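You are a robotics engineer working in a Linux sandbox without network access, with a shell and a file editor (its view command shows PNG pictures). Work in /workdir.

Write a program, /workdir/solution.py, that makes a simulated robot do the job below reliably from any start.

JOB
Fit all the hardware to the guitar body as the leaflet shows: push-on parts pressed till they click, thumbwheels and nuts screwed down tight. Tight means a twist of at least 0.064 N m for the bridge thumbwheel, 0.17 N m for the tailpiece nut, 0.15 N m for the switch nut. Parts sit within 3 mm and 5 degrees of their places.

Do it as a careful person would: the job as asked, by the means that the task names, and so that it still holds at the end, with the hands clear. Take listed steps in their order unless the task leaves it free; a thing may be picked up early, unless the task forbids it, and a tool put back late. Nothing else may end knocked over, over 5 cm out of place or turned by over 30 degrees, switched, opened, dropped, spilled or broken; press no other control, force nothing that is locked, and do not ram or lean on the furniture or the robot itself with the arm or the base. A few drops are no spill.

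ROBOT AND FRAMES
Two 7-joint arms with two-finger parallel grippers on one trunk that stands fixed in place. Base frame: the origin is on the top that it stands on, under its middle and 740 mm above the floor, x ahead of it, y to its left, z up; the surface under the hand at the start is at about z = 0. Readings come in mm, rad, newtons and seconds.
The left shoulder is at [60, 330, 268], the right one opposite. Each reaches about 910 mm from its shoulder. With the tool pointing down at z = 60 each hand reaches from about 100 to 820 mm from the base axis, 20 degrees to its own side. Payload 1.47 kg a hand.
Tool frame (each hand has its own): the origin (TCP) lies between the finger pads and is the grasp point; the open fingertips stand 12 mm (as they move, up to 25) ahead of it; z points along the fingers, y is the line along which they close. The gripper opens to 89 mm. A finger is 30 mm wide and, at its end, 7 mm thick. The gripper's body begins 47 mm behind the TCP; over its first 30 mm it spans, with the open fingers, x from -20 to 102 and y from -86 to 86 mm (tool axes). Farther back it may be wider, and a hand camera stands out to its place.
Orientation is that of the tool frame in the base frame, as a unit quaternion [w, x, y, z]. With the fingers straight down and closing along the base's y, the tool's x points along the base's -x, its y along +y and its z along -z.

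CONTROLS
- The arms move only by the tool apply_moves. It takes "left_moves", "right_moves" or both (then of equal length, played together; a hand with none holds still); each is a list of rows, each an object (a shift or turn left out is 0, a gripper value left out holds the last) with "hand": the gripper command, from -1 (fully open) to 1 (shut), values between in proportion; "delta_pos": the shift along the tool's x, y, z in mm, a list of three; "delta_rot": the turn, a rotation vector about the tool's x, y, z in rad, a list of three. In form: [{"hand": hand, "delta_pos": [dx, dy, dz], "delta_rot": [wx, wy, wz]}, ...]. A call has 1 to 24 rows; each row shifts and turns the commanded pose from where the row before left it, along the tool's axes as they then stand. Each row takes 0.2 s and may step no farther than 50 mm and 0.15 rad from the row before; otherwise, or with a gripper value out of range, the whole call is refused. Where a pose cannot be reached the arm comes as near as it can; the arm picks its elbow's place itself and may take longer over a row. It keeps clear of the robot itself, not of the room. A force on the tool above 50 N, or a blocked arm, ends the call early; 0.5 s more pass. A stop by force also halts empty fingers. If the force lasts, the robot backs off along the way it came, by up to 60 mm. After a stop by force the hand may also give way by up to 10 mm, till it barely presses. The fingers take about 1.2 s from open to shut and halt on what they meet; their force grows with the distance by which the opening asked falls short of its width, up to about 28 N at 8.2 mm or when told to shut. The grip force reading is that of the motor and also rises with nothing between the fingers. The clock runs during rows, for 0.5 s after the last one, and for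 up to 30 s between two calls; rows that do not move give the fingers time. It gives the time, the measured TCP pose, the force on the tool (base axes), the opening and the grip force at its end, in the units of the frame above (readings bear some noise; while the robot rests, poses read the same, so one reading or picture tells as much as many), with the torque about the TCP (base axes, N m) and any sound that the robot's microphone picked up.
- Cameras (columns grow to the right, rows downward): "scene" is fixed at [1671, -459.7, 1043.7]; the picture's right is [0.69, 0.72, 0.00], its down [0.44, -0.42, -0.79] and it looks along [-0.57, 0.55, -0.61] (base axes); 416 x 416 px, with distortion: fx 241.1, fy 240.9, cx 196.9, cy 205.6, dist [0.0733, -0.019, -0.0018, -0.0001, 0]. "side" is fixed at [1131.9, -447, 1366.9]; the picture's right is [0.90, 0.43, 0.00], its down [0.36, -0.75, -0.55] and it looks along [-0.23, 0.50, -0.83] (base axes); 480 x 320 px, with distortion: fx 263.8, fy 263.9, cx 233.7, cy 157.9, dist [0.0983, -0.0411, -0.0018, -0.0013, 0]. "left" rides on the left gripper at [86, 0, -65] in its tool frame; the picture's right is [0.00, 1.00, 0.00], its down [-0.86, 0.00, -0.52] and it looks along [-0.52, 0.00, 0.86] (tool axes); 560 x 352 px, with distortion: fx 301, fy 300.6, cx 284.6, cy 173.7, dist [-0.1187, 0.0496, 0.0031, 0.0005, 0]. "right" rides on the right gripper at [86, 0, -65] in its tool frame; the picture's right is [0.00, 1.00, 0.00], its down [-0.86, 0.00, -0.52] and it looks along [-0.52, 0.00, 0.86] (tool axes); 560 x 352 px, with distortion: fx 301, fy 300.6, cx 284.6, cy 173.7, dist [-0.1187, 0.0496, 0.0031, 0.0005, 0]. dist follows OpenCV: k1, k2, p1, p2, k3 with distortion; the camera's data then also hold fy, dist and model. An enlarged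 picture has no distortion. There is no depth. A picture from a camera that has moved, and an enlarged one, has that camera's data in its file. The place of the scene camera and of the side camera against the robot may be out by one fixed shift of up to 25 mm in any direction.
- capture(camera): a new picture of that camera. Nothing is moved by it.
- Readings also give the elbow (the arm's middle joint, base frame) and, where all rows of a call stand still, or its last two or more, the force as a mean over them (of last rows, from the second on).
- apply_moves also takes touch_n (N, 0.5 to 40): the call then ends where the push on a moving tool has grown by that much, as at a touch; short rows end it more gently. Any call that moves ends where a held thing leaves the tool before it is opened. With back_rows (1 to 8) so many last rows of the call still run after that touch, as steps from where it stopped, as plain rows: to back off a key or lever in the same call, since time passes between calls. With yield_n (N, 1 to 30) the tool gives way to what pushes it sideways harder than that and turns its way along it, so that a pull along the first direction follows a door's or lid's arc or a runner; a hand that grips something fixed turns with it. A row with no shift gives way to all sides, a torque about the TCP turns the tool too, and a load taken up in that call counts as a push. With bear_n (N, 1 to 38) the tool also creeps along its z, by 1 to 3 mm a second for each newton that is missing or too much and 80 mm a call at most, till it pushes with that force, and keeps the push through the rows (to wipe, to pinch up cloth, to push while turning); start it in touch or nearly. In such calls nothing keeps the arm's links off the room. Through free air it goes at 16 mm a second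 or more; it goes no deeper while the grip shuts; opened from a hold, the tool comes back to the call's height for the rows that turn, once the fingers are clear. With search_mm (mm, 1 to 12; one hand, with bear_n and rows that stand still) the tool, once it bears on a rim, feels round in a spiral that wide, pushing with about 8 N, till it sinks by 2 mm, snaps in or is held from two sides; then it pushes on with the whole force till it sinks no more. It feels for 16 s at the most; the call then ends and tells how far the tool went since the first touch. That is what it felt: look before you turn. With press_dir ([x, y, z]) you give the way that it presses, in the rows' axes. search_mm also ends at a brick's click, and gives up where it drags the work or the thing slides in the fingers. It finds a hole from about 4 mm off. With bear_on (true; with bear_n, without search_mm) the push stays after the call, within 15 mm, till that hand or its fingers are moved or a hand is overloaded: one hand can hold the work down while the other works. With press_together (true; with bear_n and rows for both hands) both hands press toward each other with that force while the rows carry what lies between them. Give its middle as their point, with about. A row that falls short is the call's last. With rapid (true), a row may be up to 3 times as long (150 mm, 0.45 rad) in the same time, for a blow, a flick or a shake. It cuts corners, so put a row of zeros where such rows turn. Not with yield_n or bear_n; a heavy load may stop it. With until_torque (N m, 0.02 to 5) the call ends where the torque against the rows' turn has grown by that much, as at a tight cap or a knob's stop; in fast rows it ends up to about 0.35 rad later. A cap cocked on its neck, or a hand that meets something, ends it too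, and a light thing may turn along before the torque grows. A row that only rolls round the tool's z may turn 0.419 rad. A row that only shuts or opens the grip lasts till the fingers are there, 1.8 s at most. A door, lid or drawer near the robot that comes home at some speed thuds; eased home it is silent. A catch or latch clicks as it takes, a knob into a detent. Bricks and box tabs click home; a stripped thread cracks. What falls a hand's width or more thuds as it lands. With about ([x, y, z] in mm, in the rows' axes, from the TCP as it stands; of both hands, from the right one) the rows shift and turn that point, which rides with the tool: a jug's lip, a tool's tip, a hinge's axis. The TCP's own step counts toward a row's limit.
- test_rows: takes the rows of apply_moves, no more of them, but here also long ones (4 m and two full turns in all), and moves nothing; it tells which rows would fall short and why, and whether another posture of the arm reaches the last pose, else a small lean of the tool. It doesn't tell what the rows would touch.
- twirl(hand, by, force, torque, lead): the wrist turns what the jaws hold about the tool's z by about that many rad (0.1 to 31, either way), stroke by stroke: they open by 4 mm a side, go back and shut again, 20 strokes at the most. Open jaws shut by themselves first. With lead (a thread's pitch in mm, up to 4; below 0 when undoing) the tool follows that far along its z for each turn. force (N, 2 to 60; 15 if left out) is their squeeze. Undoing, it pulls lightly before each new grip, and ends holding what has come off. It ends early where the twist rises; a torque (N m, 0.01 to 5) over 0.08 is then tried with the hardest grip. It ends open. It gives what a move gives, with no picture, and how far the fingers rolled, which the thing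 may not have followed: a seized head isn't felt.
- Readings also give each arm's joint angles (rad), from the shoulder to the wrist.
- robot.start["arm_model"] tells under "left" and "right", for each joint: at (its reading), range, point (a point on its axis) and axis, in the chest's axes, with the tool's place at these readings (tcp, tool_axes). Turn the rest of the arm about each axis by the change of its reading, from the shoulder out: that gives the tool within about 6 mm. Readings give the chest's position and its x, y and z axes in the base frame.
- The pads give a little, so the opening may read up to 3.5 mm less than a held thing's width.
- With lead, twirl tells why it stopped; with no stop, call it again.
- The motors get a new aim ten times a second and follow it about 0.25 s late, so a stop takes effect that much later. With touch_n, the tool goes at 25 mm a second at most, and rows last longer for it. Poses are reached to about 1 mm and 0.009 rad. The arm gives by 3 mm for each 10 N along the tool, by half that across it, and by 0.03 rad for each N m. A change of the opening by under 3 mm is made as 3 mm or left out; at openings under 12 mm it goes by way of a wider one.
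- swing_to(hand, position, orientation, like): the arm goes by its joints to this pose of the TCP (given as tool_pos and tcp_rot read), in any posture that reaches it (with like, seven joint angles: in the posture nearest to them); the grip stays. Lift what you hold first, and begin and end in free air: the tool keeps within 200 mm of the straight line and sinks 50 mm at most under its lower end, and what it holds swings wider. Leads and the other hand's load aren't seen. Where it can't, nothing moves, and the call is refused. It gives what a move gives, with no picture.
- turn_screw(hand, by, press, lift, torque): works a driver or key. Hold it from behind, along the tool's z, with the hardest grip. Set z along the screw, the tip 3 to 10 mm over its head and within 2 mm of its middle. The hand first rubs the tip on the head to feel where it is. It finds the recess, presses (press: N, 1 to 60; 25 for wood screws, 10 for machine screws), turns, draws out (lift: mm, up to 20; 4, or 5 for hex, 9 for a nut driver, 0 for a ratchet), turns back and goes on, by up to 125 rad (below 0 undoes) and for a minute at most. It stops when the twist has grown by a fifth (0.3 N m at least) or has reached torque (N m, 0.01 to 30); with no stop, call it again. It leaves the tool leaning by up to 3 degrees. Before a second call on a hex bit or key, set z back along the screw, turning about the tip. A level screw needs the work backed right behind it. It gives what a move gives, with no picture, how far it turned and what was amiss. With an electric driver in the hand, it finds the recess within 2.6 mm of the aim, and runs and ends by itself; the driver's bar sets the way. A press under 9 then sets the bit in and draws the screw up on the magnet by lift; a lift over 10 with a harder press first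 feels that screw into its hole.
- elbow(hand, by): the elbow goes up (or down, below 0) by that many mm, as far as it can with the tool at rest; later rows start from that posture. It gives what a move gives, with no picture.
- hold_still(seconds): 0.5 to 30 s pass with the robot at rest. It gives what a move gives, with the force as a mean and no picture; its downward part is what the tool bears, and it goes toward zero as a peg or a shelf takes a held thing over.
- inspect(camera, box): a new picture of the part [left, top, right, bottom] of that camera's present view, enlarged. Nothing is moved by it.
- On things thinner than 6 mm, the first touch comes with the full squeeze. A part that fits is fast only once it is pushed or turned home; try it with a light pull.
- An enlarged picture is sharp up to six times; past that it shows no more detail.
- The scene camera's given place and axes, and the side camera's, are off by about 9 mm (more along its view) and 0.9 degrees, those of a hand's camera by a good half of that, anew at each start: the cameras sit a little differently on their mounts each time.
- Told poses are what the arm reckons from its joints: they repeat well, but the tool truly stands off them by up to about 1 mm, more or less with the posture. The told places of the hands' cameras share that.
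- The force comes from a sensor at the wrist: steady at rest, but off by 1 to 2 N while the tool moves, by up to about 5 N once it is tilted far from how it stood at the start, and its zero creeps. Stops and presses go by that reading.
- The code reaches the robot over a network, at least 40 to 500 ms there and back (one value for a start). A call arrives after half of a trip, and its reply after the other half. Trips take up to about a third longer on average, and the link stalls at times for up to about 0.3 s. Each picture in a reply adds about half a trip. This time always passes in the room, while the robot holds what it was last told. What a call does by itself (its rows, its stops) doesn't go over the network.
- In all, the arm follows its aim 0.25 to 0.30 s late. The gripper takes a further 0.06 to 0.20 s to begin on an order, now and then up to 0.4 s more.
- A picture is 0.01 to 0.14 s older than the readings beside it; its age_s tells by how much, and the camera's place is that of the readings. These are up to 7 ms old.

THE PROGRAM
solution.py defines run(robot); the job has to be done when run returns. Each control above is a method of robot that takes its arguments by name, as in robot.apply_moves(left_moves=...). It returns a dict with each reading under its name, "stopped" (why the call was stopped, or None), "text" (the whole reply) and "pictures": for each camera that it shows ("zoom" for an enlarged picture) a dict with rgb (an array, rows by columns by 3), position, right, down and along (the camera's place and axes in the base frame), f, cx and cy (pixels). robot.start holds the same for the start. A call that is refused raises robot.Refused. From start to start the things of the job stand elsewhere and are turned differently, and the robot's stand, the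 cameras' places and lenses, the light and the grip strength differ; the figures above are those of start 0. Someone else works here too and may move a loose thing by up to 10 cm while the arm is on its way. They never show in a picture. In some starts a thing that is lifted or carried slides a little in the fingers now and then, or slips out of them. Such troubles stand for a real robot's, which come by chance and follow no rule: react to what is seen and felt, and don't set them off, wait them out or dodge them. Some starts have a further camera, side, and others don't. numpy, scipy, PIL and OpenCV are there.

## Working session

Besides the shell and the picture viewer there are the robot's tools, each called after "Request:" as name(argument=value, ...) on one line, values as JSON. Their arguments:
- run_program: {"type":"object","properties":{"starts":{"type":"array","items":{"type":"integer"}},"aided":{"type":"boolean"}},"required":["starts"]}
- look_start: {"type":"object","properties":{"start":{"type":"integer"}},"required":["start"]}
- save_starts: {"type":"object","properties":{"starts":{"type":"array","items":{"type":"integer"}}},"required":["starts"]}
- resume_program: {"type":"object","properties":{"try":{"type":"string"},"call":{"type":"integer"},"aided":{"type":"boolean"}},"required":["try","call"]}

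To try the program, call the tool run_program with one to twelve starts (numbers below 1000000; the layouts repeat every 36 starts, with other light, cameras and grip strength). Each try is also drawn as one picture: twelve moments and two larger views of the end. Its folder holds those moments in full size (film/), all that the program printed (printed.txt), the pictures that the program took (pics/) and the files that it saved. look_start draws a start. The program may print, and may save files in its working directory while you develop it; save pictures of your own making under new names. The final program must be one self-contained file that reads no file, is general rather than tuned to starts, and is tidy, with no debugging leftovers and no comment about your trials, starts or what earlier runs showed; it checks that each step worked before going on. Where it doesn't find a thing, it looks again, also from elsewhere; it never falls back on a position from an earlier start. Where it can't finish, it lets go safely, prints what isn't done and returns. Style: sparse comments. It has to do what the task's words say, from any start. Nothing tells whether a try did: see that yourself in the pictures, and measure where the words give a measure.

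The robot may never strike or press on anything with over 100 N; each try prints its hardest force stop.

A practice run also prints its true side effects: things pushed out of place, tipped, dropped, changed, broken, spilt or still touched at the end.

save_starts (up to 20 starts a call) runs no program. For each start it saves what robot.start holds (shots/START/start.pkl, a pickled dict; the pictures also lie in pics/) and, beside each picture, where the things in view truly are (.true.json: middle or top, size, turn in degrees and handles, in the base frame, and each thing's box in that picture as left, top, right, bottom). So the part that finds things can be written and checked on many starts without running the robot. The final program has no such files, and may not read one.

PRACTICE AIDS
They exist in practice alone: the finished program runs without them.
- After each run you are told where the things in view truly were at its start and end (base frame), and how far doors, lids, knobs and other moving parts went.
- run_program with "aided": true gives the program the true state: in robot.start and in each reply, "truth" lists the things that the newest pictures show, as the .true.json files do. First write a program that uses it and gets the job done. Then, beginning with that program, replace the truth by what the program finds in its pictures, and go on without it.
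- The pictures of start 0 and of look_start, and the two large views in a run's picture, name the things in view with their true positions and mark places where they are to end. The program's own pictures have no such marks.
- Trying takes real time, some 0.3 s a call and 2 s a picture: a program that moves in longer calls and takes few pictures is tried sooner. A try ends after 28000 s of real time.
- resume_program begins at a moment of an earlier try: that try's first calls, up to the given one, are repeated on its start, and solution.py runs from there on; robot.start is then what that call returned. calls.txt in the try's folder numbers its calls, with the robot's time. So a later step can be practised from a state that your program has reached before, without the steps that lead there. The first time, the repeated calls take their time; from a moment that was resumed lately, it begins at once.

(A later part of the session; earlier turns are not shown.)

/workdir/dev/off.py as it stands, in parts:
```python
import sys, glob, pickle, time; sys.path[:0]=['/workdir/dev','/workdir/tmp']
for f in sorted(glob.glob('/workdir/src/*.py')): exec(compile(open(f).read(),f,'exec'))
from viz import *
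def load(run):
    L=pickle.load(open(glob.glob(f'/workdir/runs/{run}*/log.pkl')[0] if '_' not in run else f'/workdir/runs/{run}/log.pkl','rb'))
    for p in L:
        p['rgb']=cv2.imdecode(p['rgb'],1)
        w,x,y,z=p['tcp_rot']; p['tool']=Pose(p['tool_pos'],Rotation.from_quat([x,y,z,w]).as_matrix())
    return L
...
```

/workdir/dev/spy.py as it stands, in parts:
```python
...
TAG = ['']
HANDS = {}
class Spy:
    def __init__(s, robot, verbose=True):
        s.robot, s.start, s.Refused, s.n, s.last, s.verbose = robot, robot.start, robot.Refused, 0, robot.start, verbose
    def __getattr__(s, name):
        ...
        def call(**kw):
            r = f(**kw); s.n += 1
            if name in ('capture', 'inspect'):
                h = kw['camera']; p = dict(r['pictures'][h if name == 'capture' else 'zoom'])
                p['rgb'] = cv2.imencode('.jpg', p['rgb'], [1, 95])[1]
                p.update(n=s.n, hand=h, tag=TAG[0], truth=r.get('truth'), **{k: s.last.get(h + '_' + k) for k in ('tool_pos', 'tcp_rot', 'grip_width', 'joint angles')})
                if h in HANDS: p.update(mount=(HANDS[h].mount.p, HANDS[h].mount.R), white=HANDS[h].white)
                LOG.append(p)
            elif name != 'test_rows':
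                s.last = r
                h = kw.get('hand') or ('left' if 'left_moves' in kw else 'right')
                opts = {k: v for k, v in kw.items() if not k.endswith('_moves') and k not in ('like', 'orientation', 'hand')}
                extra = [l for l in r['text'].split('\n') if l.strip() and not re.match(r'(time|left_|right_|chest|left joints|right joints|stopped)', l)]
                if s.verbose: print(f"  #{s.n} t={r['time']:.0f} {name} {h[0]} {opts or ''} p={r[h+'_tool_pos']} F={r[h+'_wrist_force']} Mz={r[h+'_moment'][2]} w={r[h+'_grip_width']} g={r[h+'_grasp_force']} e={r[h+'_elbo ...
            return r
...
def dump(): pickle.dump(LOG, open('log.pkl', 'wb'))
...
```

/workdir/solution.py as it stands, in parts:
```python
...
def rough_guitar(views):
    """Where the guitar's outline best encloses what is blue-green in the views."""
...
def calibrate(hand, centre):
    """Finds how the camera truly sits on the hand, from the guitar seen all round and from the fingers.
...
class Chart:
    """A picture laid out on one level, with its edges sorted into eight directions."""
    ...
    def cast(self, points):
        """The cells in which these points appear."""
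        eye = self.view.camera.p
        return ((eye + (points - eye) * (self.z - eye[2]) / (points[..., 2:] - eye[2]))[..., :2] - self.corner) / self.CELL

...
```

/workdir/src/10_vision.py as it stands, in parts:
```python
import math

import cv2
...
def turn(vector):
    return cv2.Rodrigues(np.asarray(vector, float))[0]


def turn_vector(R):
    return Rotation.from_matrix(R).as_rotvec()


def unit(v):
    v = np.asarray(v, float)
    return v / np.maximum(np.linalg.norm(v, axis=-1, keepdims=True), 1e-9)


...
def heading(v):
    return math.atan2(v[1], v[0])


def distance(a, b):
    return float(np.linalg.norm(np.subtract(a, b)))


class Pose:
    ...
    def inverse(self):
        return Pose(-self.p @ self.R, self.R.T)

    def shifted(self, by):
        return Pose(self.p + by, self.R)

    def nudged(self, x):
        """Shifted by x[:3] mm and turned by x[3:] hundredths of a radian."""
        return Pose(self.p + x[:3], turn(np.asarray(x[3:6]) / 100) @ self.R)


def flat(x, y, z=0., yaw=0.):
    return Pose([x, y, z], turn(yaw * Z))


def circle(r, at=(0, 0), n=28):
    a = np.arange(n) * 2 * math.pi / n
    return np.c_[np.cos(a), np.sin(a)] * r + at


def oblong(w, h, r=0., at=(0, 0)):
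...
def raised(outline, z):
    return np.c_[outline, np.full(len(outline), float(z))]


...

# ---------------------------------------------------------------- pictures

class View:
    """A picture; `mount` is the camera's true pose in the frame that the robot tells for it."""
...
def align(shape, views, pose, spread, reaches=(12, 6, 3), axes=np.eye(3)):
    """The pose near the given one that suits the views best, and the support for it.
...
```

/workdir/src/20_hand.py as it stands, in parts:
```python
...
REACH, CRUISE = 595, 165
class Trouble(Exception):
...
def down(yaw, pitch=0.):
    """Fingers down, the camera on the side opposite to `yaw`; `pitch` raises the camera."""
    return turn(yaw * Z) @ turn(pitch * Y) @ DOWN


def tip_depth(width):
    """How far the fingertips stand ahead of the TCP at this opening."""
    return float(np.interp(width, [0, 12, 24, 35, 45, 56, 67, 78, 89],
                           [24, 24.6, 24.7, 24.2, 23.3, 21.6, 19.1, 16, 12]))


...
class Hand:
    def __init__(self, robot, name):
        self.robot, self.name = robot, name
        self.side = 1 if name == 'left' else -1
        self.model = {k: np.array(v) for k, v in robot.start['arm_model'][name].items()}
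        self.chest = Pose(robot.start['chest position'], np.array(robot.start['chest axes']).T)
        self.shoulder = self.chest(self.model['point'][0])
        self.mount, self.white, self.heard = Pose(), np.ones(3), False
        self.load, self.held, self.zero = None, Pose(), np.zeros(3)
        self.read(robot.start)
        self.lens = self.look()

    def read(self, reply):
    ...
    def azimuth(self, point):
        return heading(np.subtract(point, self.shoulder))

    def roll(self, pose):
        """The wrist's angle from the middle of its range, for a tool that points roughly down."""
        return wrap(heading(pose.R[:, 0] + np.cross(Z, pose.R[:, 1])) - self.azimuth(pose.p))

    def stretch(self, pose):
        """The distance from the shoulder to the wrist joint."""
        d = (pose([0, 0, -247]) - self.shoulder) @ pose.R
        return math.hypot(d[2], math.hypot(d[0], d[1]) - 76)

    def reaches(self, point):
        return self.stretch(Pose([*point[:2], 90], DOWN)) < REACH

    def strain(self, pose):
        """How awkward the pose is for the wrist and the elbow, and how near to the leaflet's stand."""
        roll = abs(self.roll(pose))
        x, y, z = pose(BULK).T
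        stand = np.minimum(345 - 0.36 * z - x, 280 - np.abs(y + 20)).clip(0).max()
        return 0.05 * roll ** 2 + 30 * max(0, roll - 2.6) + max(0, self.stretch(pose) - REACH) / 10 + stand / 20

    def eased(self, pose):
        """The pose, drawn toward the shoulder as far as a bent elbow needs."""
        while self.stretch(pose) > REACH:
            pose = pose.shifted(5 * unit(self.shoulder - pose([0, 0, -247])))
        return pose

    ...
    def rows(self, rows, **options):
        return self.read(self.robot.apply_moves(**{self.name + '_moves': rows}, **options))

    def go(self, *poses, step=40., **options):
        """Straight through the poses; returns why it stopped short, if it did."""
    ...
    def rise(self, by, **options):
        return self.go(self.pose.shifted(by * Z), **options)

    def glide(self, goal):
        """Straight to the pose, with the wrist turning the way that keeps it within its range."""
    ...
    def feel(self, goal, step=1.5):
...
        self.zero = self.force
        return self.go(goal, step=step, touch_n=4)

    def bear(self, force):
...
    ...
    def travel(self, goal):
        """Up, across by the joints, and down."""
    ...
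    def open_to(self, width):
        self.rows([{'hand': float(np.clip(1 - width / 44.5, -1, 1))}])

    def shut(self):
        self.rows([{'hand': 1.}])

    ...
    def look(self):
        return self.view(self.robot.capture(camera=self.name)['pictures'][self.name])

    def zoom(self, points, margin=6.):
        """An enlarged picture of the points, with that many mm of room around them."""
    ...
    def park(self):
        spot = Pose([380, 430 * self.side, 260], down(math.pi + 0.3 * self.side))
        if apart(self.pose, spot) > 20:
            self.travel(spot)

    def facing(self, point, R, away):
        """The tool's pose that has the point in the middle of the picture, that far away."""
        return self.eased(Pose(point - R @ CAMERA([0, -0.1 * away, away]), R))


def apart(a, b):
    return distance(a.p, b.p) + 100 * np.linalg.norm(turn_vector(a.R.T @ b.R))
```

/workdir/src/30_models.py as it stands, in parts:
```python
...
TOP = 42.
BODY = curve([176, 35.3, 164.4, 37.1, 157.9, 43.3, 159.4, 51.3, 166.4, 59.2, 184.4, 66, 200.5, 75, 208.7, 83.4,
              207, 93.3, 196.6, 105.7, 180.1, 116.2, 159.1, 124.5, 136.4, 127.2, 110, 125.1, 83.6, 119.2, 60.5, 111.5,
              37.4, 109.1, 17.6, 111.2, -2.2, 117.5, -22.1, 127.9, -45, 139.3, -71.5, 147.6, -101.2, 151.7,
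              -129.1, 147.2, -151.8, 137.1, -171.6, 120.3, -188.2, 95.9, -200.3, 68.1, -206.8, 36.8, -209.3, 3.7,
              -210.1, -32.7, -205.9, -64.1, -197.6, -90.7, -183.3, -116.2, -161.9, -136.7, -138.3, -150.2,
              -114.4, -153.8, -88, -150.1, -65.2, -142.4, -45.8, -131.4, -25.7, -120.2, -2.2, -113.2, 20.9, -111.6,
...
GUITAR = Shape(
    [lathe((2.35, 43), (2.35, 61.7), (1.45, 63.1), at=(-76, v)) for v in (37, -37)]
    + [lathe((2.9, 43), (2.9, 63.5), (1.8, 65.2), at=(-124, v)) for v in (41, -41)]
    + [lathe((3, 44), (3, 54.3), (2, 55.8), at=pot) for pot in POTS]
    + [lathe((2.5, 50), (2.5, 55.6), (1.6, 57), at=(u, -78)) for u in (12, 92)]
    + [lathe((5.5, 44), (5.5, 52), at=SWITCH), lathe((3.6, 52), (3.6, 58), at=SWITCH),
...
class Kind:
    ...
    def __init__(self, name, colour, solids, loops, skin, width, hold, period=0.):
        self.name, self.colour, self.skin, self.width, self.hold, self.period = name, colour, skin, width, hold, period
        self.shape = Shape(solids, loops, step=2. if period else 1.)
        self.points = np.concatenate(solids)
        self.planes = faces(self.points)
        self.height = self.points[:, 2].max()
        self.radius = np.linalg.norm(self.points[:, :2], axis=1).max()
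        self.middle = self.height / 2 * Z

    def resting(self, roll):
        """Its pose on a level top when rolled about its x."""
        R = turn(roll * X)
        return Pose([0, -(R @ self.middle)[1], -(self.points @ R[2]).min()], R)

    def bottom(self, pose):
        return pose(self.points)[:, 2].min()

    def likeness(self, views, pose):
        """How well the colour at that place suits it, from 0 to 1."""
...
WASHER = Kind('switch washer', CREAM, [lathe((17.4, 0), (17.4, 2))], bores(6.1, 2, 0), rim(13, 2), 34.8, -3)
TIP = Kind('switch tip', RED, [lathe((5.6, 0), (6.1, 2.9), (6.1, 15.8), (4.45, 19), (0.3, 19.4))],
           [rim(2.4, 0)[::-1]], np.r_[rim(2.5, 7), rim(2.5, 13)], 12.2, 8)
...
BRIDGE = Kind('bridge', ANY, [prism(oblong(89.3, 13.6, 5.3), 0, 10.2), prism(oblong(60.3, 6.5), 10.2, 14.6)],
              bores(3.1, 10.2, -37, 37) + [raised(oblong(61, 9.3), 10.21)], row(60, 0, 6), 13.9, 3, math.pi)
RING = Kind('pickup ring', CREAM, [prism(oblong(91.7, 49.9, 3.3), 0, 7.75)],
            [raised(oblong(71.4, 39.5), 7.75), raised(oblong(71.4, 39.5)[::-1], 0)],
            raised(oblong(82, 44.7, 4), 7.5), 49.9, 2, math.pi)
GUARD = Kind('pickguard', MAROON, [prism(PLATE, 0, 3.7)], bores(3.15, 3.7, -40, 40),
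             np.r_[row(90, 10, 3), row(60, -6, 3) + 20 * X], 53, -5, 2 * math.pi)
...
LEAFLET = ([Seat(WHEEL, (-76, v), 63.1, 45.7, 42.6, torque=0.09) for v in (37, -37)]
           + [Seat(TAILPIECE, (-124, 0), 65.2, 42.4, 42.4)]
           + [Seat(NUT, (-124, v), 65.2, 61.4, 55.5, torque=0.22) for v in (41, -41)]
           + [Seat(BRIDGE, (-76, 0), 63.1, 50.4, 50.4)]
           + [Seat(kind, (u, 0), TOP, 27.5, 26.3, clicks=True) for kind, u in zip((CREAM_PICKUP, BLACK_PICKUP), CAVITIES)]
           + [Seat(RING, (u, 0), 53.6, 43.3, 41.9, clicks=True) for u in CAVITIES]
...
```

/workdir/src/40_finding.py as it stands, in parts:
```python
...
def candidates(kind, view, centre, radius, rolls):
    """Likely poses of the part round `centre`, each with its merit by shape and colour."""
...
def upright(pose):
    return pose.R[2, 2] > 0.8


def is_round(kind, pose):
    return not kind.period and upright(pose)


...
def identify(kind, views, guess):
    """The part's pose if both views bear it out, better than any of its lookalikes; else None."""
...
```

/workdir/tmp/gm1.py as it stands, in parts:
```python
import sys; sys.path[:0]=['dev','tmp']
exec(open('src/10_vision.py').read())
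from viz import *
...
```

```bash
cd /workdir; cat > src/50_job.py <<'E'


# ---------------------------------------------------------------- the job

RELAY, STRIP = (-10, 80), (21, 0)  # bare places on the guitar's top where a part can be set down
CLEAR = 88  # the height that clears everything on the guitar
ALL_ROLLS = (0, math.pi / 2)


class Lost(Exception):
    pass


def grip_at(at, yaw, width, pitch=0.):
    """The tool's pose that has the fingertips at that point; their lower corner, if it is pitched."""
    R = down(yaw, pitch)
    return Pose(at - R @ [-15.5 * np.sign(pitch), 0, tip_depth(width)], R)


def lying_frame(kind, pose):
    """A level frame under a part that lies on its side, with x along its length."""
    along, middle = (pose.R[:, 0], kind.base / 2 * Z) if kind.period else (pose.R[:, 2], kind.middle)
    return flat(*pose(middle)[:2], kind.bottom(pose), heading(along))


def corner_grip(pose):
    """Takes the lying switch tip by the corner of the pads, so that pitching the hand stands it up."""
    return lying_frame(TIP, pose) @ grip_at([10, 0, 0.3], math.pi, TIP.width, -0.38)


def grips(kind, pose):
    """The width to close on, and the ways to take the part as it lies, each with a cost."""
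    if kind is GUARD:
        return kind.width, [(0, pose @ grip_at([20, -5.7, kind.hold], math.pi, kind.width, 0.3))]
    frame, width, hold = pose, kind.width, kind.hold
    if not upright(pose):
        frame = lying_frame(kind, pose)
        width, hold = (kind.base, kind.width - 4) if kind.period else (kind.width, 2)
    yaws = np.arange(0, 6.2, math.pi / 12 if is_round(kind, pose) else math.pi)
    offsets = np.array([0, 1, -1, 2, -2]) * (11 if kind.period else 5.5)
    return width, [((x / offsets[-1]) ** 2 * 0.6, frame @ grip_at(turn(yaw * Z) @ [x, 0, hold], yaw, width))
                   for yaw in yaws for x in offsets]


def clutter(view, kind, pose, width):
    """A measure of what else shows where the fingers of a grip would come down."""
    chart = Chart(view, pose(kind.middle), kind.radius + 45, pose(kind.middle)[2])
    own = cv2.fillConvexPoly(np.zeros(chart.edges.shape, np.uint8),
                             cv2.convexHull(chart.cast(pose(kind.points)).round().astype(np.int32)), 1)
    foreign = (chart.edges > 0.1) & (cv2.dilate(own, np.ones((5, 5))) == 0)
    points, strength = chart.grid[foreign], chart.edges[foreign]

    def measure(grip):
        x, y = np.abs((points - grip([0, 0, 20])) @ turn(heading(grip.R[:, 1]) * Z))[:, [1, 0]].T
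        under = ((20 - x) / 4).clip(0, 1) * ((width / 2 + 21 - y) / 9).clip(0, 1) * (y > width / 2 - 2)
        return (strength * under).sum() / 40

    return measure


class Job:
    def __init__(self, robot):
        self.robot = robot
        self.hands = Hand(robot, 'right'), Hand(robot, 'left')
        self.guitar, self.fitted, self.doubts = None, [], []
        self.tiles, self.emptied, self.shunned, self.hint = [], [], [], None

    def use(self, hand):
        for other in self.hands:
            if other is not hand:
                other.park()
        return hand

    def hand_for(self, point, then=None):
        """The hand that reaches the point best; if both do, the one that reaches `then` best."""
        able = [hand for hand in self.hands if hand.reaches(point) and point[1] * hand.side > -140]
        goal = then if then is not None and able else point
        return self.use(min(able or self.hands, key=lambda hand: distance(hand.shoulder, goal)))

    # ---- looking

    def begin(self):
        for hand in self.hands:
            hand.park()
        for hand in self.hands:
            for attempt in range(3):
                if attempt or self.guitar is None:
                    self.guitar = rough_guitar([View(self.robot.capture(camera='scene')['pictures']['scene'])])
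                guitar = calibrate(self.use(hand), self.guitar(TOP * Z))
                if guitar:
                    self.guitar = guitar
                    break
            else:
                raise Lost('the guitar body was not found')
            self.survey(hand)

    def survey(self, hand):
        for x in (410, 600):
            station = np.array([x, 360 * hand.side, 4.])
            self.use(hand).travel(hand.facing(station, down(math.pi, 0.45), 400))
            self.scan(hand, station)

    def scan(self, hand, station):
        for centre in station + np.outer([-105, 105], Y):
            view = hand.zoom(centre + raised(oblong(250, 300), 0), 3)
            self.tiles += [(view, centre + [x, y, 0]) for x in (-55, 55) for y in (-105, 0, 105)]

    def survey_all(self):
        self.tiles, self.emptied = [], []
        for hand in self.hands:
            self.survey(hand)
        self.find_guitar(hand)
        for v in (55, -55):
            self.scan(hand, self.guitar([-10, v, TOP]))

    def find_guitar(self, hand):
        for yaw in (0, -0.7, 0.7):
            centre = self.guitar(TOP * Z)
            self.use(hand).travel(hand.facing(centre, down(math.pi + yaw, 0.45), 400))
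            view = self.covered(hand.look(), hand, [])
            pose, support = align(GUITAR, [view], rough_guitar([view]), [15, 15, 0, 0, 0, 5], (24, 16, 10, 6, 3))
            note('find guitar', pose.p, round(support, 2))
            if support > 0.45:
                self.guitar = pose
                return
        raise Lost('the guitar body is not to be seen')

    def covered(self, view, hand, seats):
        view.covers += [(self.guitar @ seat.pose, seat.kind.planes, 1.5) for seat in seats]
        if hand.load:
            view.covers.append((hand.pose @ hand.held, hand.load.planes, 2.5))
        return view

    def sight_guitar(self, hand, views, seats):
        """The guitar's pose as this arm reckons it from where it stands, or None if it isn't where it was."""
        views = [self.covered(copy.copy(view), hand, seats) for view in views]
        pose, _ = align(GUITAR, views[:1], self.guitar, [5, 5, 0, 0, 0, 2], (24, 12, 6))
        pose, support = align(GUITAR, views, pose, [2, 2, 0.3, 0, 0, 1], (8, 4, 3))
        note('guitar', pose.p, round(math.degrees(heading(pose.R[:, 0])), 2), 'support', round(support, 2))
        if support > 0.5:
            self.guitar = flat(*pose.p[:2], 0, heading(pose.R[:, 0]))
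            return pose

    def sight_load(self, hand, view):
        """Checks how the part sits in the fingers."""
        kind, axes = hand.load, hand.pose.R
        pose, spin = hand.pose @ hand.held, 2 * (kind is GUARD)
        firm, support = align(kind.shape, [view], pose, [0.25, 0.3, 0.25, 0, 0.3, spin], axes=axes)
        slid, better = max((align(kind.shape, [view], pose.nudged(np.r_[axes @ [x, 0, z], axes @ [0, pitch, 0]]),
                                  [4, 0.3, 4, 0, 8, spin], (20, 10, 5, 3), axes)
                            for x, z in ((0, 0), (0, 5), (5, 0), (-5, 0)) for pitch in (0, 20, -20)), key=lambda f: f[1])
        note('held', *[x for q, s in ((firm, support), (slid, better)) for x in ((q.p - pose.p) @ axes, turn_vector(q.R @ pose.R.T) @ axes, round(s, 2))])
        moved = apart(slid, firm) > 5 and better > support + 0.04
        hand.held = hand.pose.inverse() @ (slid if moved else firm)
        if max(support, better) < 0.4:
            raise Trouble(f'the {kind.name} does not sit well in the fingers')

    def free(self, point):
        """Whether a loose part may be at this point."""
        local = self.guitar.inverse()(point)
        return (point[0] < 720 and abs(point[1]) < 600 and (point[0] > 320 or abs(point[1]) > 230)
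                and all(distance(local[:2], seat.pose.p[:2]) > 9 for seat in self.fitted))

    def leads(self, kind, rolls):
        """Places to look at, best first, each with how far around it to look."""
        if self.hint is not None:
            hint, self.hint = self.hint, None
            yield hint, 25, ALL_ROLLS
            yield hint, 100, ALL_ROLLS
        found = [(merit, pose(kind.middle) - kind.middle) for view, centre in self.tiles
                 for merit, pose in candidates(kind, view, centre, 58, rolls)]
        passed = list(self.emptied)
        for merit, spot in sorted(found, key=lambda f: -f[0]):
            if merit < 0.35 or len(passed) >= len(self.emptied) + 4:
                return
            if self.free(spot) and all(distance(spot[:2], other[:2]) > 15 for other in passed):
                passed.append(spot)
                note('lead', kind.name, spot, round(merit, 2))
                yield spot, 25, rolls

    def find(self, seat):
        for sweep in range(3):
            if sweep:
                self.survey_all()
            rolls = ALL_ROLLS if sweep or seat.kind in (TIP, BRIDGE) else (0,)
            for spot, radius, rolls in self.leads(seat.kind, rolls):
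                found = self.examine(seat, spot, radius, rolls)
                if found:
                    return found
        raise Lost(f'no loose {seat.kind.name} is to be seen')

    def examine(self, seat, spot, radius, rolls):
        """Looks at the spot from above and from a slant; gives the hand, the part's pose and the view from above."""
        kind = seat.kind
        hand = self.hand_for(spot, self.guitar(seat.pose.p))
        aim = np.array([max(spot[0], 410), *spot[1:]])
        hand.travel(hand.facing(aim, down(hand.azimuth(aim) + math.pi, 0.45), 260))
        above = hand.zoom(spot + raised(circle(kind.radius + radius + 15), 0), 0)
        guesses = [(merit, pose) for merit, pose in candidates(kind, above, spot, radius, rolls) if self.free(pose.p)]
        note('above', [(round(m, 2), p(kind.middle).round()) for m, p in guesses[:3]])
        if not guesses or guesses[0][0] < 0.3:
            return None
        guess = guesses[0][1]
        width, grip = self.choose_grip(hand, kind, guess, above)
        hand.open_to(width + 10)
        hand.travel(hand.eased(Pose([*guess(kind.middle)[:2], CLEAR + 26], down(heading(grip.R[:, 1]) - math.pi / 2))))
        pose = identify(kind, [above, hand.zoom(guess(kind.middle) + raised(circle(kind.radius + 15), 0), 0)], guess)
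        return pose and (hand, pose, above)

    # ---- handling

    def choose_grip(self, hand, kind, pose, view):
        width, ways = grips(kind, pose)
        if kind is TIP and not upright(pose) and distance(pose.p, self.guitar([*RELAY, TOP])) < 35:
            ways.append((-3, corner_grip(pose)))
        crowding = clutter(view, kind, pose, width)

        def cost(way):
            own, grip = way
            onward = 0 if upright(pose) else self.stand(hand, kind, pose, grip.inverse() @ pose)[0]
            failed = sum(math.exp(-(apart(grip, other) / 25) ** 2) for other in self.shunned)
            return own + crowding(grip) + hand.strain(grip) + onward * (own >= 0) + 2 * failed

        best = min(ways, key=cost)
        note('grip', 'own', round(best[0], 2), 'crowd', round(crowding(best[1]), 2), 'strain', round(hand.strain(best[1]), 2), 'roll', round(hand.roll(best[1]), 2))
        return width, best[1]

    def pick(self, hand, kind, pose, view):
        width, grip = self.choose_grip(hand, kind, pose, view)
        self.hint = pose(kind.middle) - kind.middle
        self.shunned.append(grip)
        hand.open_to(width + 9)
        hand.glide(Pose([*grip.p[:2], max(hand.pose.p[2], grip.p[2] + 30)], grip.R))
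        hand.go(grip.shifted(22 * Z))
        if hand.feel(grip, 3):
            hand.bear(0)
            hand.rise(0.5 + tip_depth(width) - tip_depth(hand.width))
        high = hand.pose.p[2] - grip.p[2]
        if high > 4 + max(0, -kind.hold):
            raise Trouble(f'something is in the way of the fingers at the {kind.name}')
        hand.shut()
        if not -4.5 < hand.width - width < 5:
            raise Trouble(f'the {kind.name} was not gripped')
        hand.load, hand.span, hand.held = kind, hand.width, grip.shifted(high * Z).inverse() @ pose
        self.shunned.pop()
        self.emptied += [] if self.on_guitar(pose.p) else [self.hint]
        # An off-centre grip means a neighbour on the other side, which may overhang the part.
        offset = (grip.p - pose(kind.middle)) * [1, 1, 0]
        if is_round(kind, pose) and np.linalg.norm(offset) > 3 and pose.p[2] < 12:
            hand.go(hand.pose.shifted(7 * unit(offset) + Z), step=4)

    def on_guitar(self, point):
        return cv2.pointPolygonTest(BODY.astype(np.float32), self.guitar.inverse()(point)[:2].tolist(), False) > 0

    def carry(self, hand, goal):
        """Lifts the part clear and takes it to above the tool's pose `goal`."""
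        def above(tool):
            return tool.shifted((CLEAR - hand.load.bottom(tool @ hand.held)) * Z)

        swings = np.linalg.norm(hand.pose.R[2] - goal.R[2]) > 0.5
        hand.glide(above(hand.pose).shifted(20 * swings * Z))
        hand.glide(above(goal).shifted(20 * swings * Z))
        if swings:
            hand.glide(above(goal))
        if abs(hand.width - hand.span) > 4:
            raise Trouble(f'the {hand.load.name} slipped from the fingers')

    def stand(self, hand, kind, pose, held):
        """The best way to set a part down on the guitar's top, as its cost and the tool's pose.

        One that lies on its side is tipped till it will fall on its foot, or else turned for a better grip."""
        side = np.sign(pose.R[2, 1])
        yaws = np.arange(0, 6.2, math.pi if kind.period else math.pi / 12)
        if upright(pose):
            ways = [(0, flat(*RELAY, TOP, yaw)) for yaw in yaws]
        elif kind.period:
            ways = [(0, flat(*STRIP, TOP, yaw + math.pi / 2) @ kind.resting(0.7 * side)) for yaw in yaws]
        else:
            ways = [(0, flat(*RELAY, TOP, yaw) @ kind.resting(0.55 * side)) for yaw in yaws if kind is not TIP]
            for yaw in yaws:
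                rest = flat(*RELAY, TOP, yaw) @ kind.resting(math.pi / 2 * side)
                ways.append((2 * (kind is not TIP) + hand.strain(corner_grip(self.guitar @ rest)), rest))
        tools = [(cost, self.guitar @ rest @ held.inverse()) for cost, rest in ways]
        return min(((cost + hand.strain(tool) + 9 * (tool.R[2, 0] < -0.5), tool) for cost, tool in tools), key=lambda t: t[0])

    def set_down(self, hand):
        kind, pose = hand.load, hand.pose @ hand.held
        self.carry(hand, self.stand(hand, kind, pose, hand.held)[1])
        if not self.sight_guitar(hand, [hand.look()], self.fitted):
            self.find_guitar(hand)
        tool = self.stand(hand, kind, pose, hand.held)[1]
        if apart(hand.pose, Pose([*tool.p[:2], hand.pose.p[2]], tool.R)) > 8:
            self.carry(hand, tool)
        hand.go(tool.shifted(12 * Z))
        hand.feel(tool.shifted(-3 * Z))
        hand.bear(0.5)
        note('set down', kind.bottom(hand.pose @ hand.held))
        self.hint = np.r_[(hand.pose @ hand.held)(kind.middle)[:2], TOP]
        self.release(hand)
        hand.go(hand.pose.shifted(-22 * hand.pose.R[:, 2] * (kind.period > 0 and not upright(pose))), step=4)
        hand.rise(CLEAR + 35 - hand.pose.p[2])

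    def release(self, hand):
        hand.open_to(hand.width + 7)
        hand.load = None

    def placing(self, hand, seat):
        """The seat's pose in the guitar's frame, turned as suits the hand."""
        back = hand.held.inverse()
        spots = [seat.pose @ flat(0, 0, 0, yaw) for yaw in np.arange(0, 6.2, seat.kind.period or math.pi / 12)]
        return min(spots, key=lambda spot: hand.strain(self.guitar @ spot @ back))

    def can_fit(self, hand, seat):
        tool = self.guitar @ self.placing(hand, seat) @ hand.held.inverse()
        lean, slack = {TIP: (1.35, 10), GUARD: (0.6, 45)}.get(seat.kind, (0.3, 5))
        return -tool.R[2, 2] > math.cos(lean) and hand.stretch(tool) < REACH + slack

    def fetch(self, seat):
        """Gets the part into a hand that can fit it, by way of the guitar's top if need be."""
        for _ in range(4):
            hand, pose, view = self.find(seat)
            self.pick(hand, seat.kind, pose, view)
            if self.can_fit(hand, seat):
                return hand
            self.set_down(hand)
        raise Trouble(f'no grip on the {seat.kind.name} suits its place')

    # ---- fitting

    def insert(self, hand, seat):
        """Puts the held part onto its post; gives the seat's pose as this arm reckons it."""
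        kind, spot, guitar = seat.kind, self.placing(hand, seat), self.guitar

        def tool(z):
            return guitar @ spot.shifted((z - seat.home) * Z) @ hand.held.inverse()

        def proud():
            return kind.bottom(hand.pose @ hand.held) - guitar.p[2] - seat.rests

        for _ in range(4):
            self.carry(hand, tool(CLEAR))
            views = [hand.look(), hand.zoom(np.r_[(hand.pose @ hand.held)(kind.points), (guitar @ spot)(kind.points)], 10)]
            self.sight_load(hand, views[1])
            if not self.can_fit(hand, seat):
                raise Trouble(f'the {kind.name} has turned in the fingers')
            guitar = self.sight_guitar(hand, views, self.fitted)
            if not guitar:
                self.find_guitar(hand)
                guitar = self.guitar
            if apart(hand.pose, tool(CLEAR)) > 15:
                continue
            hand.heard = False
            hand.go(tool(seat.meets + 9))
            hand.go(tool(seat.meets + 3))
            hand.feel(tool(seat.home - 2))
            note('insert', 'proud', round(proud(), 1))
            if proud() > 2 and abs(hand.width - hand.span) < 4:
                hand.rows([{}] * 3, bear_n=6, search_mm=3, press_dir=(-hand.pose.R[2]).tolist())
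                note('searched', 'proud', round(proud(), 1), hand.pose.p - tool(seat.rests).p)
            hand.bear(1)
            if proud() < 2 or hand.heard:
                return guitar @ spot
        raise Trouble(f'the {kind.name} does not go onto its post')

    def screw(self, hand, seat, place, proud):
        """Turns the part down till the twist is reached."""
        kind = seat.kind
        yaw = min(np.arange(0, 6.2, 0.1), key=lambda yaw: hand.strain(Pose(place.p, down(yaw))) + apart(hand.pose, Pose(hand.pose.p, down(yaw))) / 200)
        grip = grip_at(place.p + (proud + kind.hold) * Z, yaw, kind.width)
        hand.open_to(kind.width + 7)
        hand.glide(grip.shifted(max(0, hand.pose.p[2] - grip.p[2]) * Z))
        hand.feel(grip, 3)
        hand.shut()
        if abs(hand.width - kind.width) > 4:
            return False
        hand.bear(4)
        left = 2 * math.pi * (proud + 2.5)
        while left > 1:
            reply = self.robot.twirl(hand=hand.name, by=min(left, 25), force=20, torque=seat.torque, lead=1)
            stopped = hand.read(reply)
            if stopped:
                return 'torque' in stopped
            left -= max(1, reply['fingers rolled'])
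        return False

    def press(self, hand, seat, place, proud):
        """Pushes the part home with the fingertips, till it clicks if it is one that does."""
        kind = seat.kind
        gap = {RING: 42, WASHER: 17}.get(kind, 0)
        yaws = heading(place.R[:, 0]) + np.arange(0, 6.2, math.pi if kind.period else math.pi / 12)
        tool = min((grip_at(place(kind.height * Z), yaw, gap) for yaw in yaws), key=hand.strain)
        hand.glide(tool.shifted(max(proud + 15, hand.pose.p[2] - tool.p[2]) * Z))
        hand.open_to(gap)
        hand.go(tool.shifted((proud + 5) * Z))
        if not hand.feel(tool.shifted(-4 * Z)):
            return False
        for force in (13, 23, 33, 42) if seat.clicks else (9,):
            hand.bear(force)
            if hand.heard:
                break
        note('pressed', force, 'heard', hand.heard, 'proud', round(hand.pose.p[2] - tool.p[2], 1))
        hand.bear(0)
        return hand.heard or not seat.clicks

    def withdraw(self, hand, seat):
        hand.rise(max(CLEAR + 26, seat.rests + seat.kind.height + 50) - hand.pose.p[2])

    def check(self, hand, seat):
        """The seat's pose and how far the part stands proud of it, as seen; None if the part isn't there."""
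        self.withdraw(hand, seat)
        hand.open_to(60)
        view = hand.look()
        guitar = self.sight_guitar(hand, [view], self.fitted + [seat])
        if not guitar:
            self.find_guitar(hand)
            guitar, view = self.guitar, hand.zoom((self.guitar @ seat.pose)(seat.kind.points), 20)
        place = guitar @ seat.pose
        if seat.kind is RING:
            self.covered(view, hand, [s for s in self.fitted if s.kind is not RING])
        pose, support = max((align(seat.kind.shape, [view], place.shifted(z * Z), [0.1, 0.1, 3, 0, 0, 0], (6, 3))
                             for z in (0, 4, 8)), key=lambda f: f[1])
        note('check', 'proud', (pose.p - place.p), 'support', round(support, 2), 'colour', round(seat.kind.likeness([view], pose), 2))
        return (place, pose.p[2] - place.p[2]) if support > 0.45 else None

    def fit_part(self, seat):
        hand = self.fetch(seat)
        place = self.insert(hand, seat)
        proud, heard = seat.kind.bottom(hand.pose @ hand.held) - place.p[2], hand.heard
        self.release(hand)
        self.hint = np.r_[place.p[:2], TOP]
        for _ in range(3):
            if seat.torque:
                fast = self.screw(hand, seat, place, max(0, proud))
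            else:
                self.withdraw(hand, seat)
                hand = self.use(hand) if hand.reaches(place.p) else self.approach(place)
                hand.heard = heard
                fast = self.press(hand, seat, place, max(0, proud))
                heard = hand.heard
            seen = self.check(hand, seat)
            if not seen and not (fast and (seat.torque or seat.clicks)):
                raise Trouble(f'the {seat.kind.name} is not on its place')
            place, proud = seen or (place, 0)
            if fast and proud < 2.5:
                break
        else:
            self.doubts.append(f'the {seat.kind.name} may not be fully home')
        self.fitted.append(seat)
        self.hint, self.shunned = None, []

    def approach(self, place):
        hand = self.hand_for(place.p)
        hand.travel(Pose([*place.p[:2], CLEAR + 26], down(hand.azimuth(place.p) + math.pi)))
        return hand

    def recover(self):
        """Leaves both hands empty and clear."""
        for hand in self.hands:
            if hand.load and abs(hand.width - hand.span) < 4:
                try:
                    self.set_down(hand)
                except Trouble as trouble:
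                    note('trouble in recovery', trouble)
            if hand.load:
                point = (hand.pose @ hand.held).p
                self.hint, hand.load = np.r_[point[:2], TOP if self.on_guitar(point) else 4], None
            if hand.pose.p[2] < CLEAR + 26:
                hand.open_to(hand.width + 7)
                hand.rise(CLEAR + 26 - hand.pose.p[2])

    def work(self, seats):
        self.begin()
        for seat in seats:
            note('==', seat.kind.name, seat.pose.p)
            for _ in range(6):
                try:
                    self.fit_part(seat)
                    break
                except Trouble as trouble:
                    print(f'Trying again: {trouble}.')
                    self.recover()
            else:
                raise Lost(f'the {seat.kind.name} could not be fitted')
E
cat > src/90_run.py <<'E'


def run(robot):
    job = Job(robot)
    try:
        job.work(LEAFLET)
    except (Lost, Trouble, robot.Refused) as trouble:
        print(f'Stopping: {trouble}.')
        job.recover()
    for hand in job.hands:
        hand.park()
    left = job.doubts + [f'{seat.kind.name} not fitted' for seat in LEAFLET if seat not in job.fitted]
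    print('Not done: ' + '; '.join(left) + '.' if left else 'All the hardware is fitted.')
E
python3 - <<'E'
p='src/10_vision.py'; s=open(p).read()
s=s.replace("import math\n","import copy\nimport math\n",1)
open(p,'w').write(s)
p='src/50_job.py'; s=open(p).read()
s=s.replace("        view.covers += [(self.guitar @ seat.pose, seat.kind.planes, 1.5) for seat in seats]","        view.covers = view.covers + [(self.guitar @ seat.pose, seat.kind.planes, 1.5) for seat in seats]")
open(p,'w').write(s)
p='src/30_models.py'; s=open(p).read()
s=s.replace("        self.height = self.points[:, 2].max()\n","        self.base, self.height = solids[0][:, 2].max(), self.points[:, 2].max()\n")
open(p,'w').write(s)
p='src/20_hand.py'; s=open(p).read()
s=s.replace("self.load, self.held, self.zero = None, Pose(), np.zeros(3)","self.load, self.held, self.span, self.zero = None, Pose(), 0., np.zeros(3)")
open(p,'w').write(s)
p='dev/spy.py'; s=open(p).read()
s=s[:s.index('FIX =')]+'''CLOCK = [None]
def note(*a):
    TAG[0] = str(a[0])
    print(f'#{CLOCK[0].n}', *a)
'''
s=s.replace("        s.robot, s.start, s.Refused, s.n,","        CLOCK[0] = s\n        s.robot, s.start, s.Refused, s.n,")
s=s.replace("|stopped)'","|stopped|strokes)'")
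open(p,'w').write(s)
E
cat > dev/main.py <<'E'

import traceback
_Job, _run = Job, run
class Job(_Job):
    def __init__(s, robot):
        _Job.__init__(s, robot); HANDS.update({h.name: h for h in s.hands})
    def work(s, seats):
        _Job.work(s, [seats[i] for i in ONLY] if ONLY else seats)
def run(robot):
    spy = Spy(robot, VERBOSE)
    try: _run(spy)
    except Exception: print(traceback.format_exc())
    finally: dump()
E
cat > mk.sh <<'E'
#!/bin/bash
# mk.sh 'python settings' [dev files]: dev build; mk.sh alone: final build
cd /workdir
if [ $# -eq 0 ]; then cat src/*.py | grep -v '^ *note(' > solution.py
else S="$1"; shift; (cat src/*.py dev/spy.py; echo "ONLY=None; VERBOSE=True"; echo "$S"; cat dev/main.py "$@") > solution.py; fi
python3 -m py_compile solution.py
E
sed -i "s#for f in sorted(glob.glob('/workdir/src/\*.py'))#for f in sorted(glob.glob('/workdir/src/*.py'))#" dev/off.py
./mk.sh 'ONLY=[0,2,5,13]'; grep -n "def feel" -A 18 src/20_hand.py
```

```text
140:    def feel(self, goal, step=1.5):
141-        """Gently to the pose, or as far as a touch; returns whether it touched."""
142-        self.zero = self.force
143-        return self.go(goal, step=step, touch_n=4)
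144-
145-    def bear(self, force):
146-        """Pushes straight down with that force: the arm gives sideways too, and would drag the work."""
147-        axes = turn(self.azimuth(self.pose.p) * Z)
148-        for _ in range(4):
149-            excess = self.force - self.zero - force * Z
150-            if np.linalg.norm(excess) < 2:
151-                return
152-            shift = 0.85 * axes @ GIVE @ axes.T @ excess
153-            n = math.ceil(np.linalg.norm(shift) / 3)
154-            self.rows([{'delta_pos': (shift @ self.pose.R / n).tolist()}] * n + [{}])
155-
156-    def travel(self, goal):
157-        """Up, across by the joints, and down."""
158-        if distance(self.pose.p[:2], goal.p[:2]) > 60 or apart(Pose(goal.p, self.pose.R), goal) > 40:
```

```bash
cd /workdir; cat >> dev/spy.py <<'E'
import builtins
_OUT = []
def print(*a):
    with open('out.txt', 'a') as f: builtins.print(*a, file=f)
    if a and isinstance(a[0], str) and a[0].startswith(('Trying', 'Stopping', 'Not done', 'All the', 'Traceback')): builtins.print(*a)
E
./mk.sh 'ONLY=[0,1,2,5,13]'
```

```text
(no output)
```

Request:
run_program(starts=[0])

```text
start 0: the program ran to its end; ended at 565 s after 317 calls; force stops 0; side effects: none; picture: runs/020_start0/film.png
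truly, at the start (base frame, mm): guitar body middle [539.0, -35.0, 35.0], turned 93.0 degrees; saddle bridge middle [337.0, 301.0, 7.0], turned -180.0 degrees; tailpiece middle [438.0, 377.0, 15.0], turned 90.0 degrees; switch washer middle [520.0, 255.0, 19.0], turned 90.0 degrees; black pickup middle [659.0, -312.0, 22.0], turned -19.0 degrees; pickup ring middle [512.0, -319.0, 12.0], turned 87.0 degrees; cream pickup middle [613.0, -411.0, 22.0], turned 82.0 degrees; pickup ring middle [498.0, -441.0, 12.0], turned -167.0 degrees; bridge thumbwheel middle [520.0, 315.0, 12.0], turned 90.0 degrees; tailpiece nut middle [420.0, 266.0, 16.0], turned 131.0 degrees; bridge thumbwheel middle [534.0, 379.0, 12.0], turned 34.0 degrees; tailpiece nut middle [463.0, 264.0, 16.0], turned -104.0 degrees; volume knob middle [583.0, 264.0, 17.0], turned -42.0 degrees; volume knob middle [398.0, 461.0, 9.0], turned 62.0 degrees; tone knob middle [616.0, 346.0, 17.0], turned -65.0 degrees; tone knob middle [609.0, 474.0, 9.0], turned -96.0 degrees
truly, at the end (base frame, mm): guitar body middle [535.0, -35.0, 35.0], turned 93.0 degrees; saddle bridge middle [539.0, -111.0, 59.0], turned -87.0 degrees; tailpiece middle [542.0, -159.0, 49.0], turned -87.0 degrees; switch washer middle [520.0, 255.0, 19.0], turned 90.0 degrees; black pickup middle [659.0, -312.0, 22.0], turned -19.0 degrees; pickup ring middle [512.0, -319.0, 12.0], turned 87.0 degrees; cream pickup middle [613.0, -411.0, 22.0], turned 82.0 degrees; pickup ring middle [498.0, -441.0, 12.0], turned -167.0 degrees; tailpiece nut middle [420.0, 266.0, 16.0], turned 131.0 degrees; tailpiece nut middle [463.0, 264.0, 16.0], turned -104.0 degrees; volume knob middle [398.0, 461.0, 9.0], turned 62.0 degrees; switch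 tip middle [437.0, 87.0, 70.0], turned 103.0 degrees; pickguard middle [417.0, -359.0, 20.0], turned 90.0 degrees; pickup board middle [520.0, -365.0, 9.0], turned 90.0 degrees; fittings board middle [520.0, 315.0, 12.0], turned 90.0 degrees
Trying again: the left hand was stopped on its way (stopped in row 7 (left hand): the held thing left the tool; the commanded pose is now the measured one).
Not done: tailpiece nut not fitted; tailpiece nut not fitted; cream pickup not fitted; black pickup not fitted; pickup ring not fitted; pickup ring not fitted; pickguard not fitted; switch washer not fitted; switch nut not fitted; black knob not fitted; black knob not fitted; orange knob not fitted; orange knob not fitted.
```

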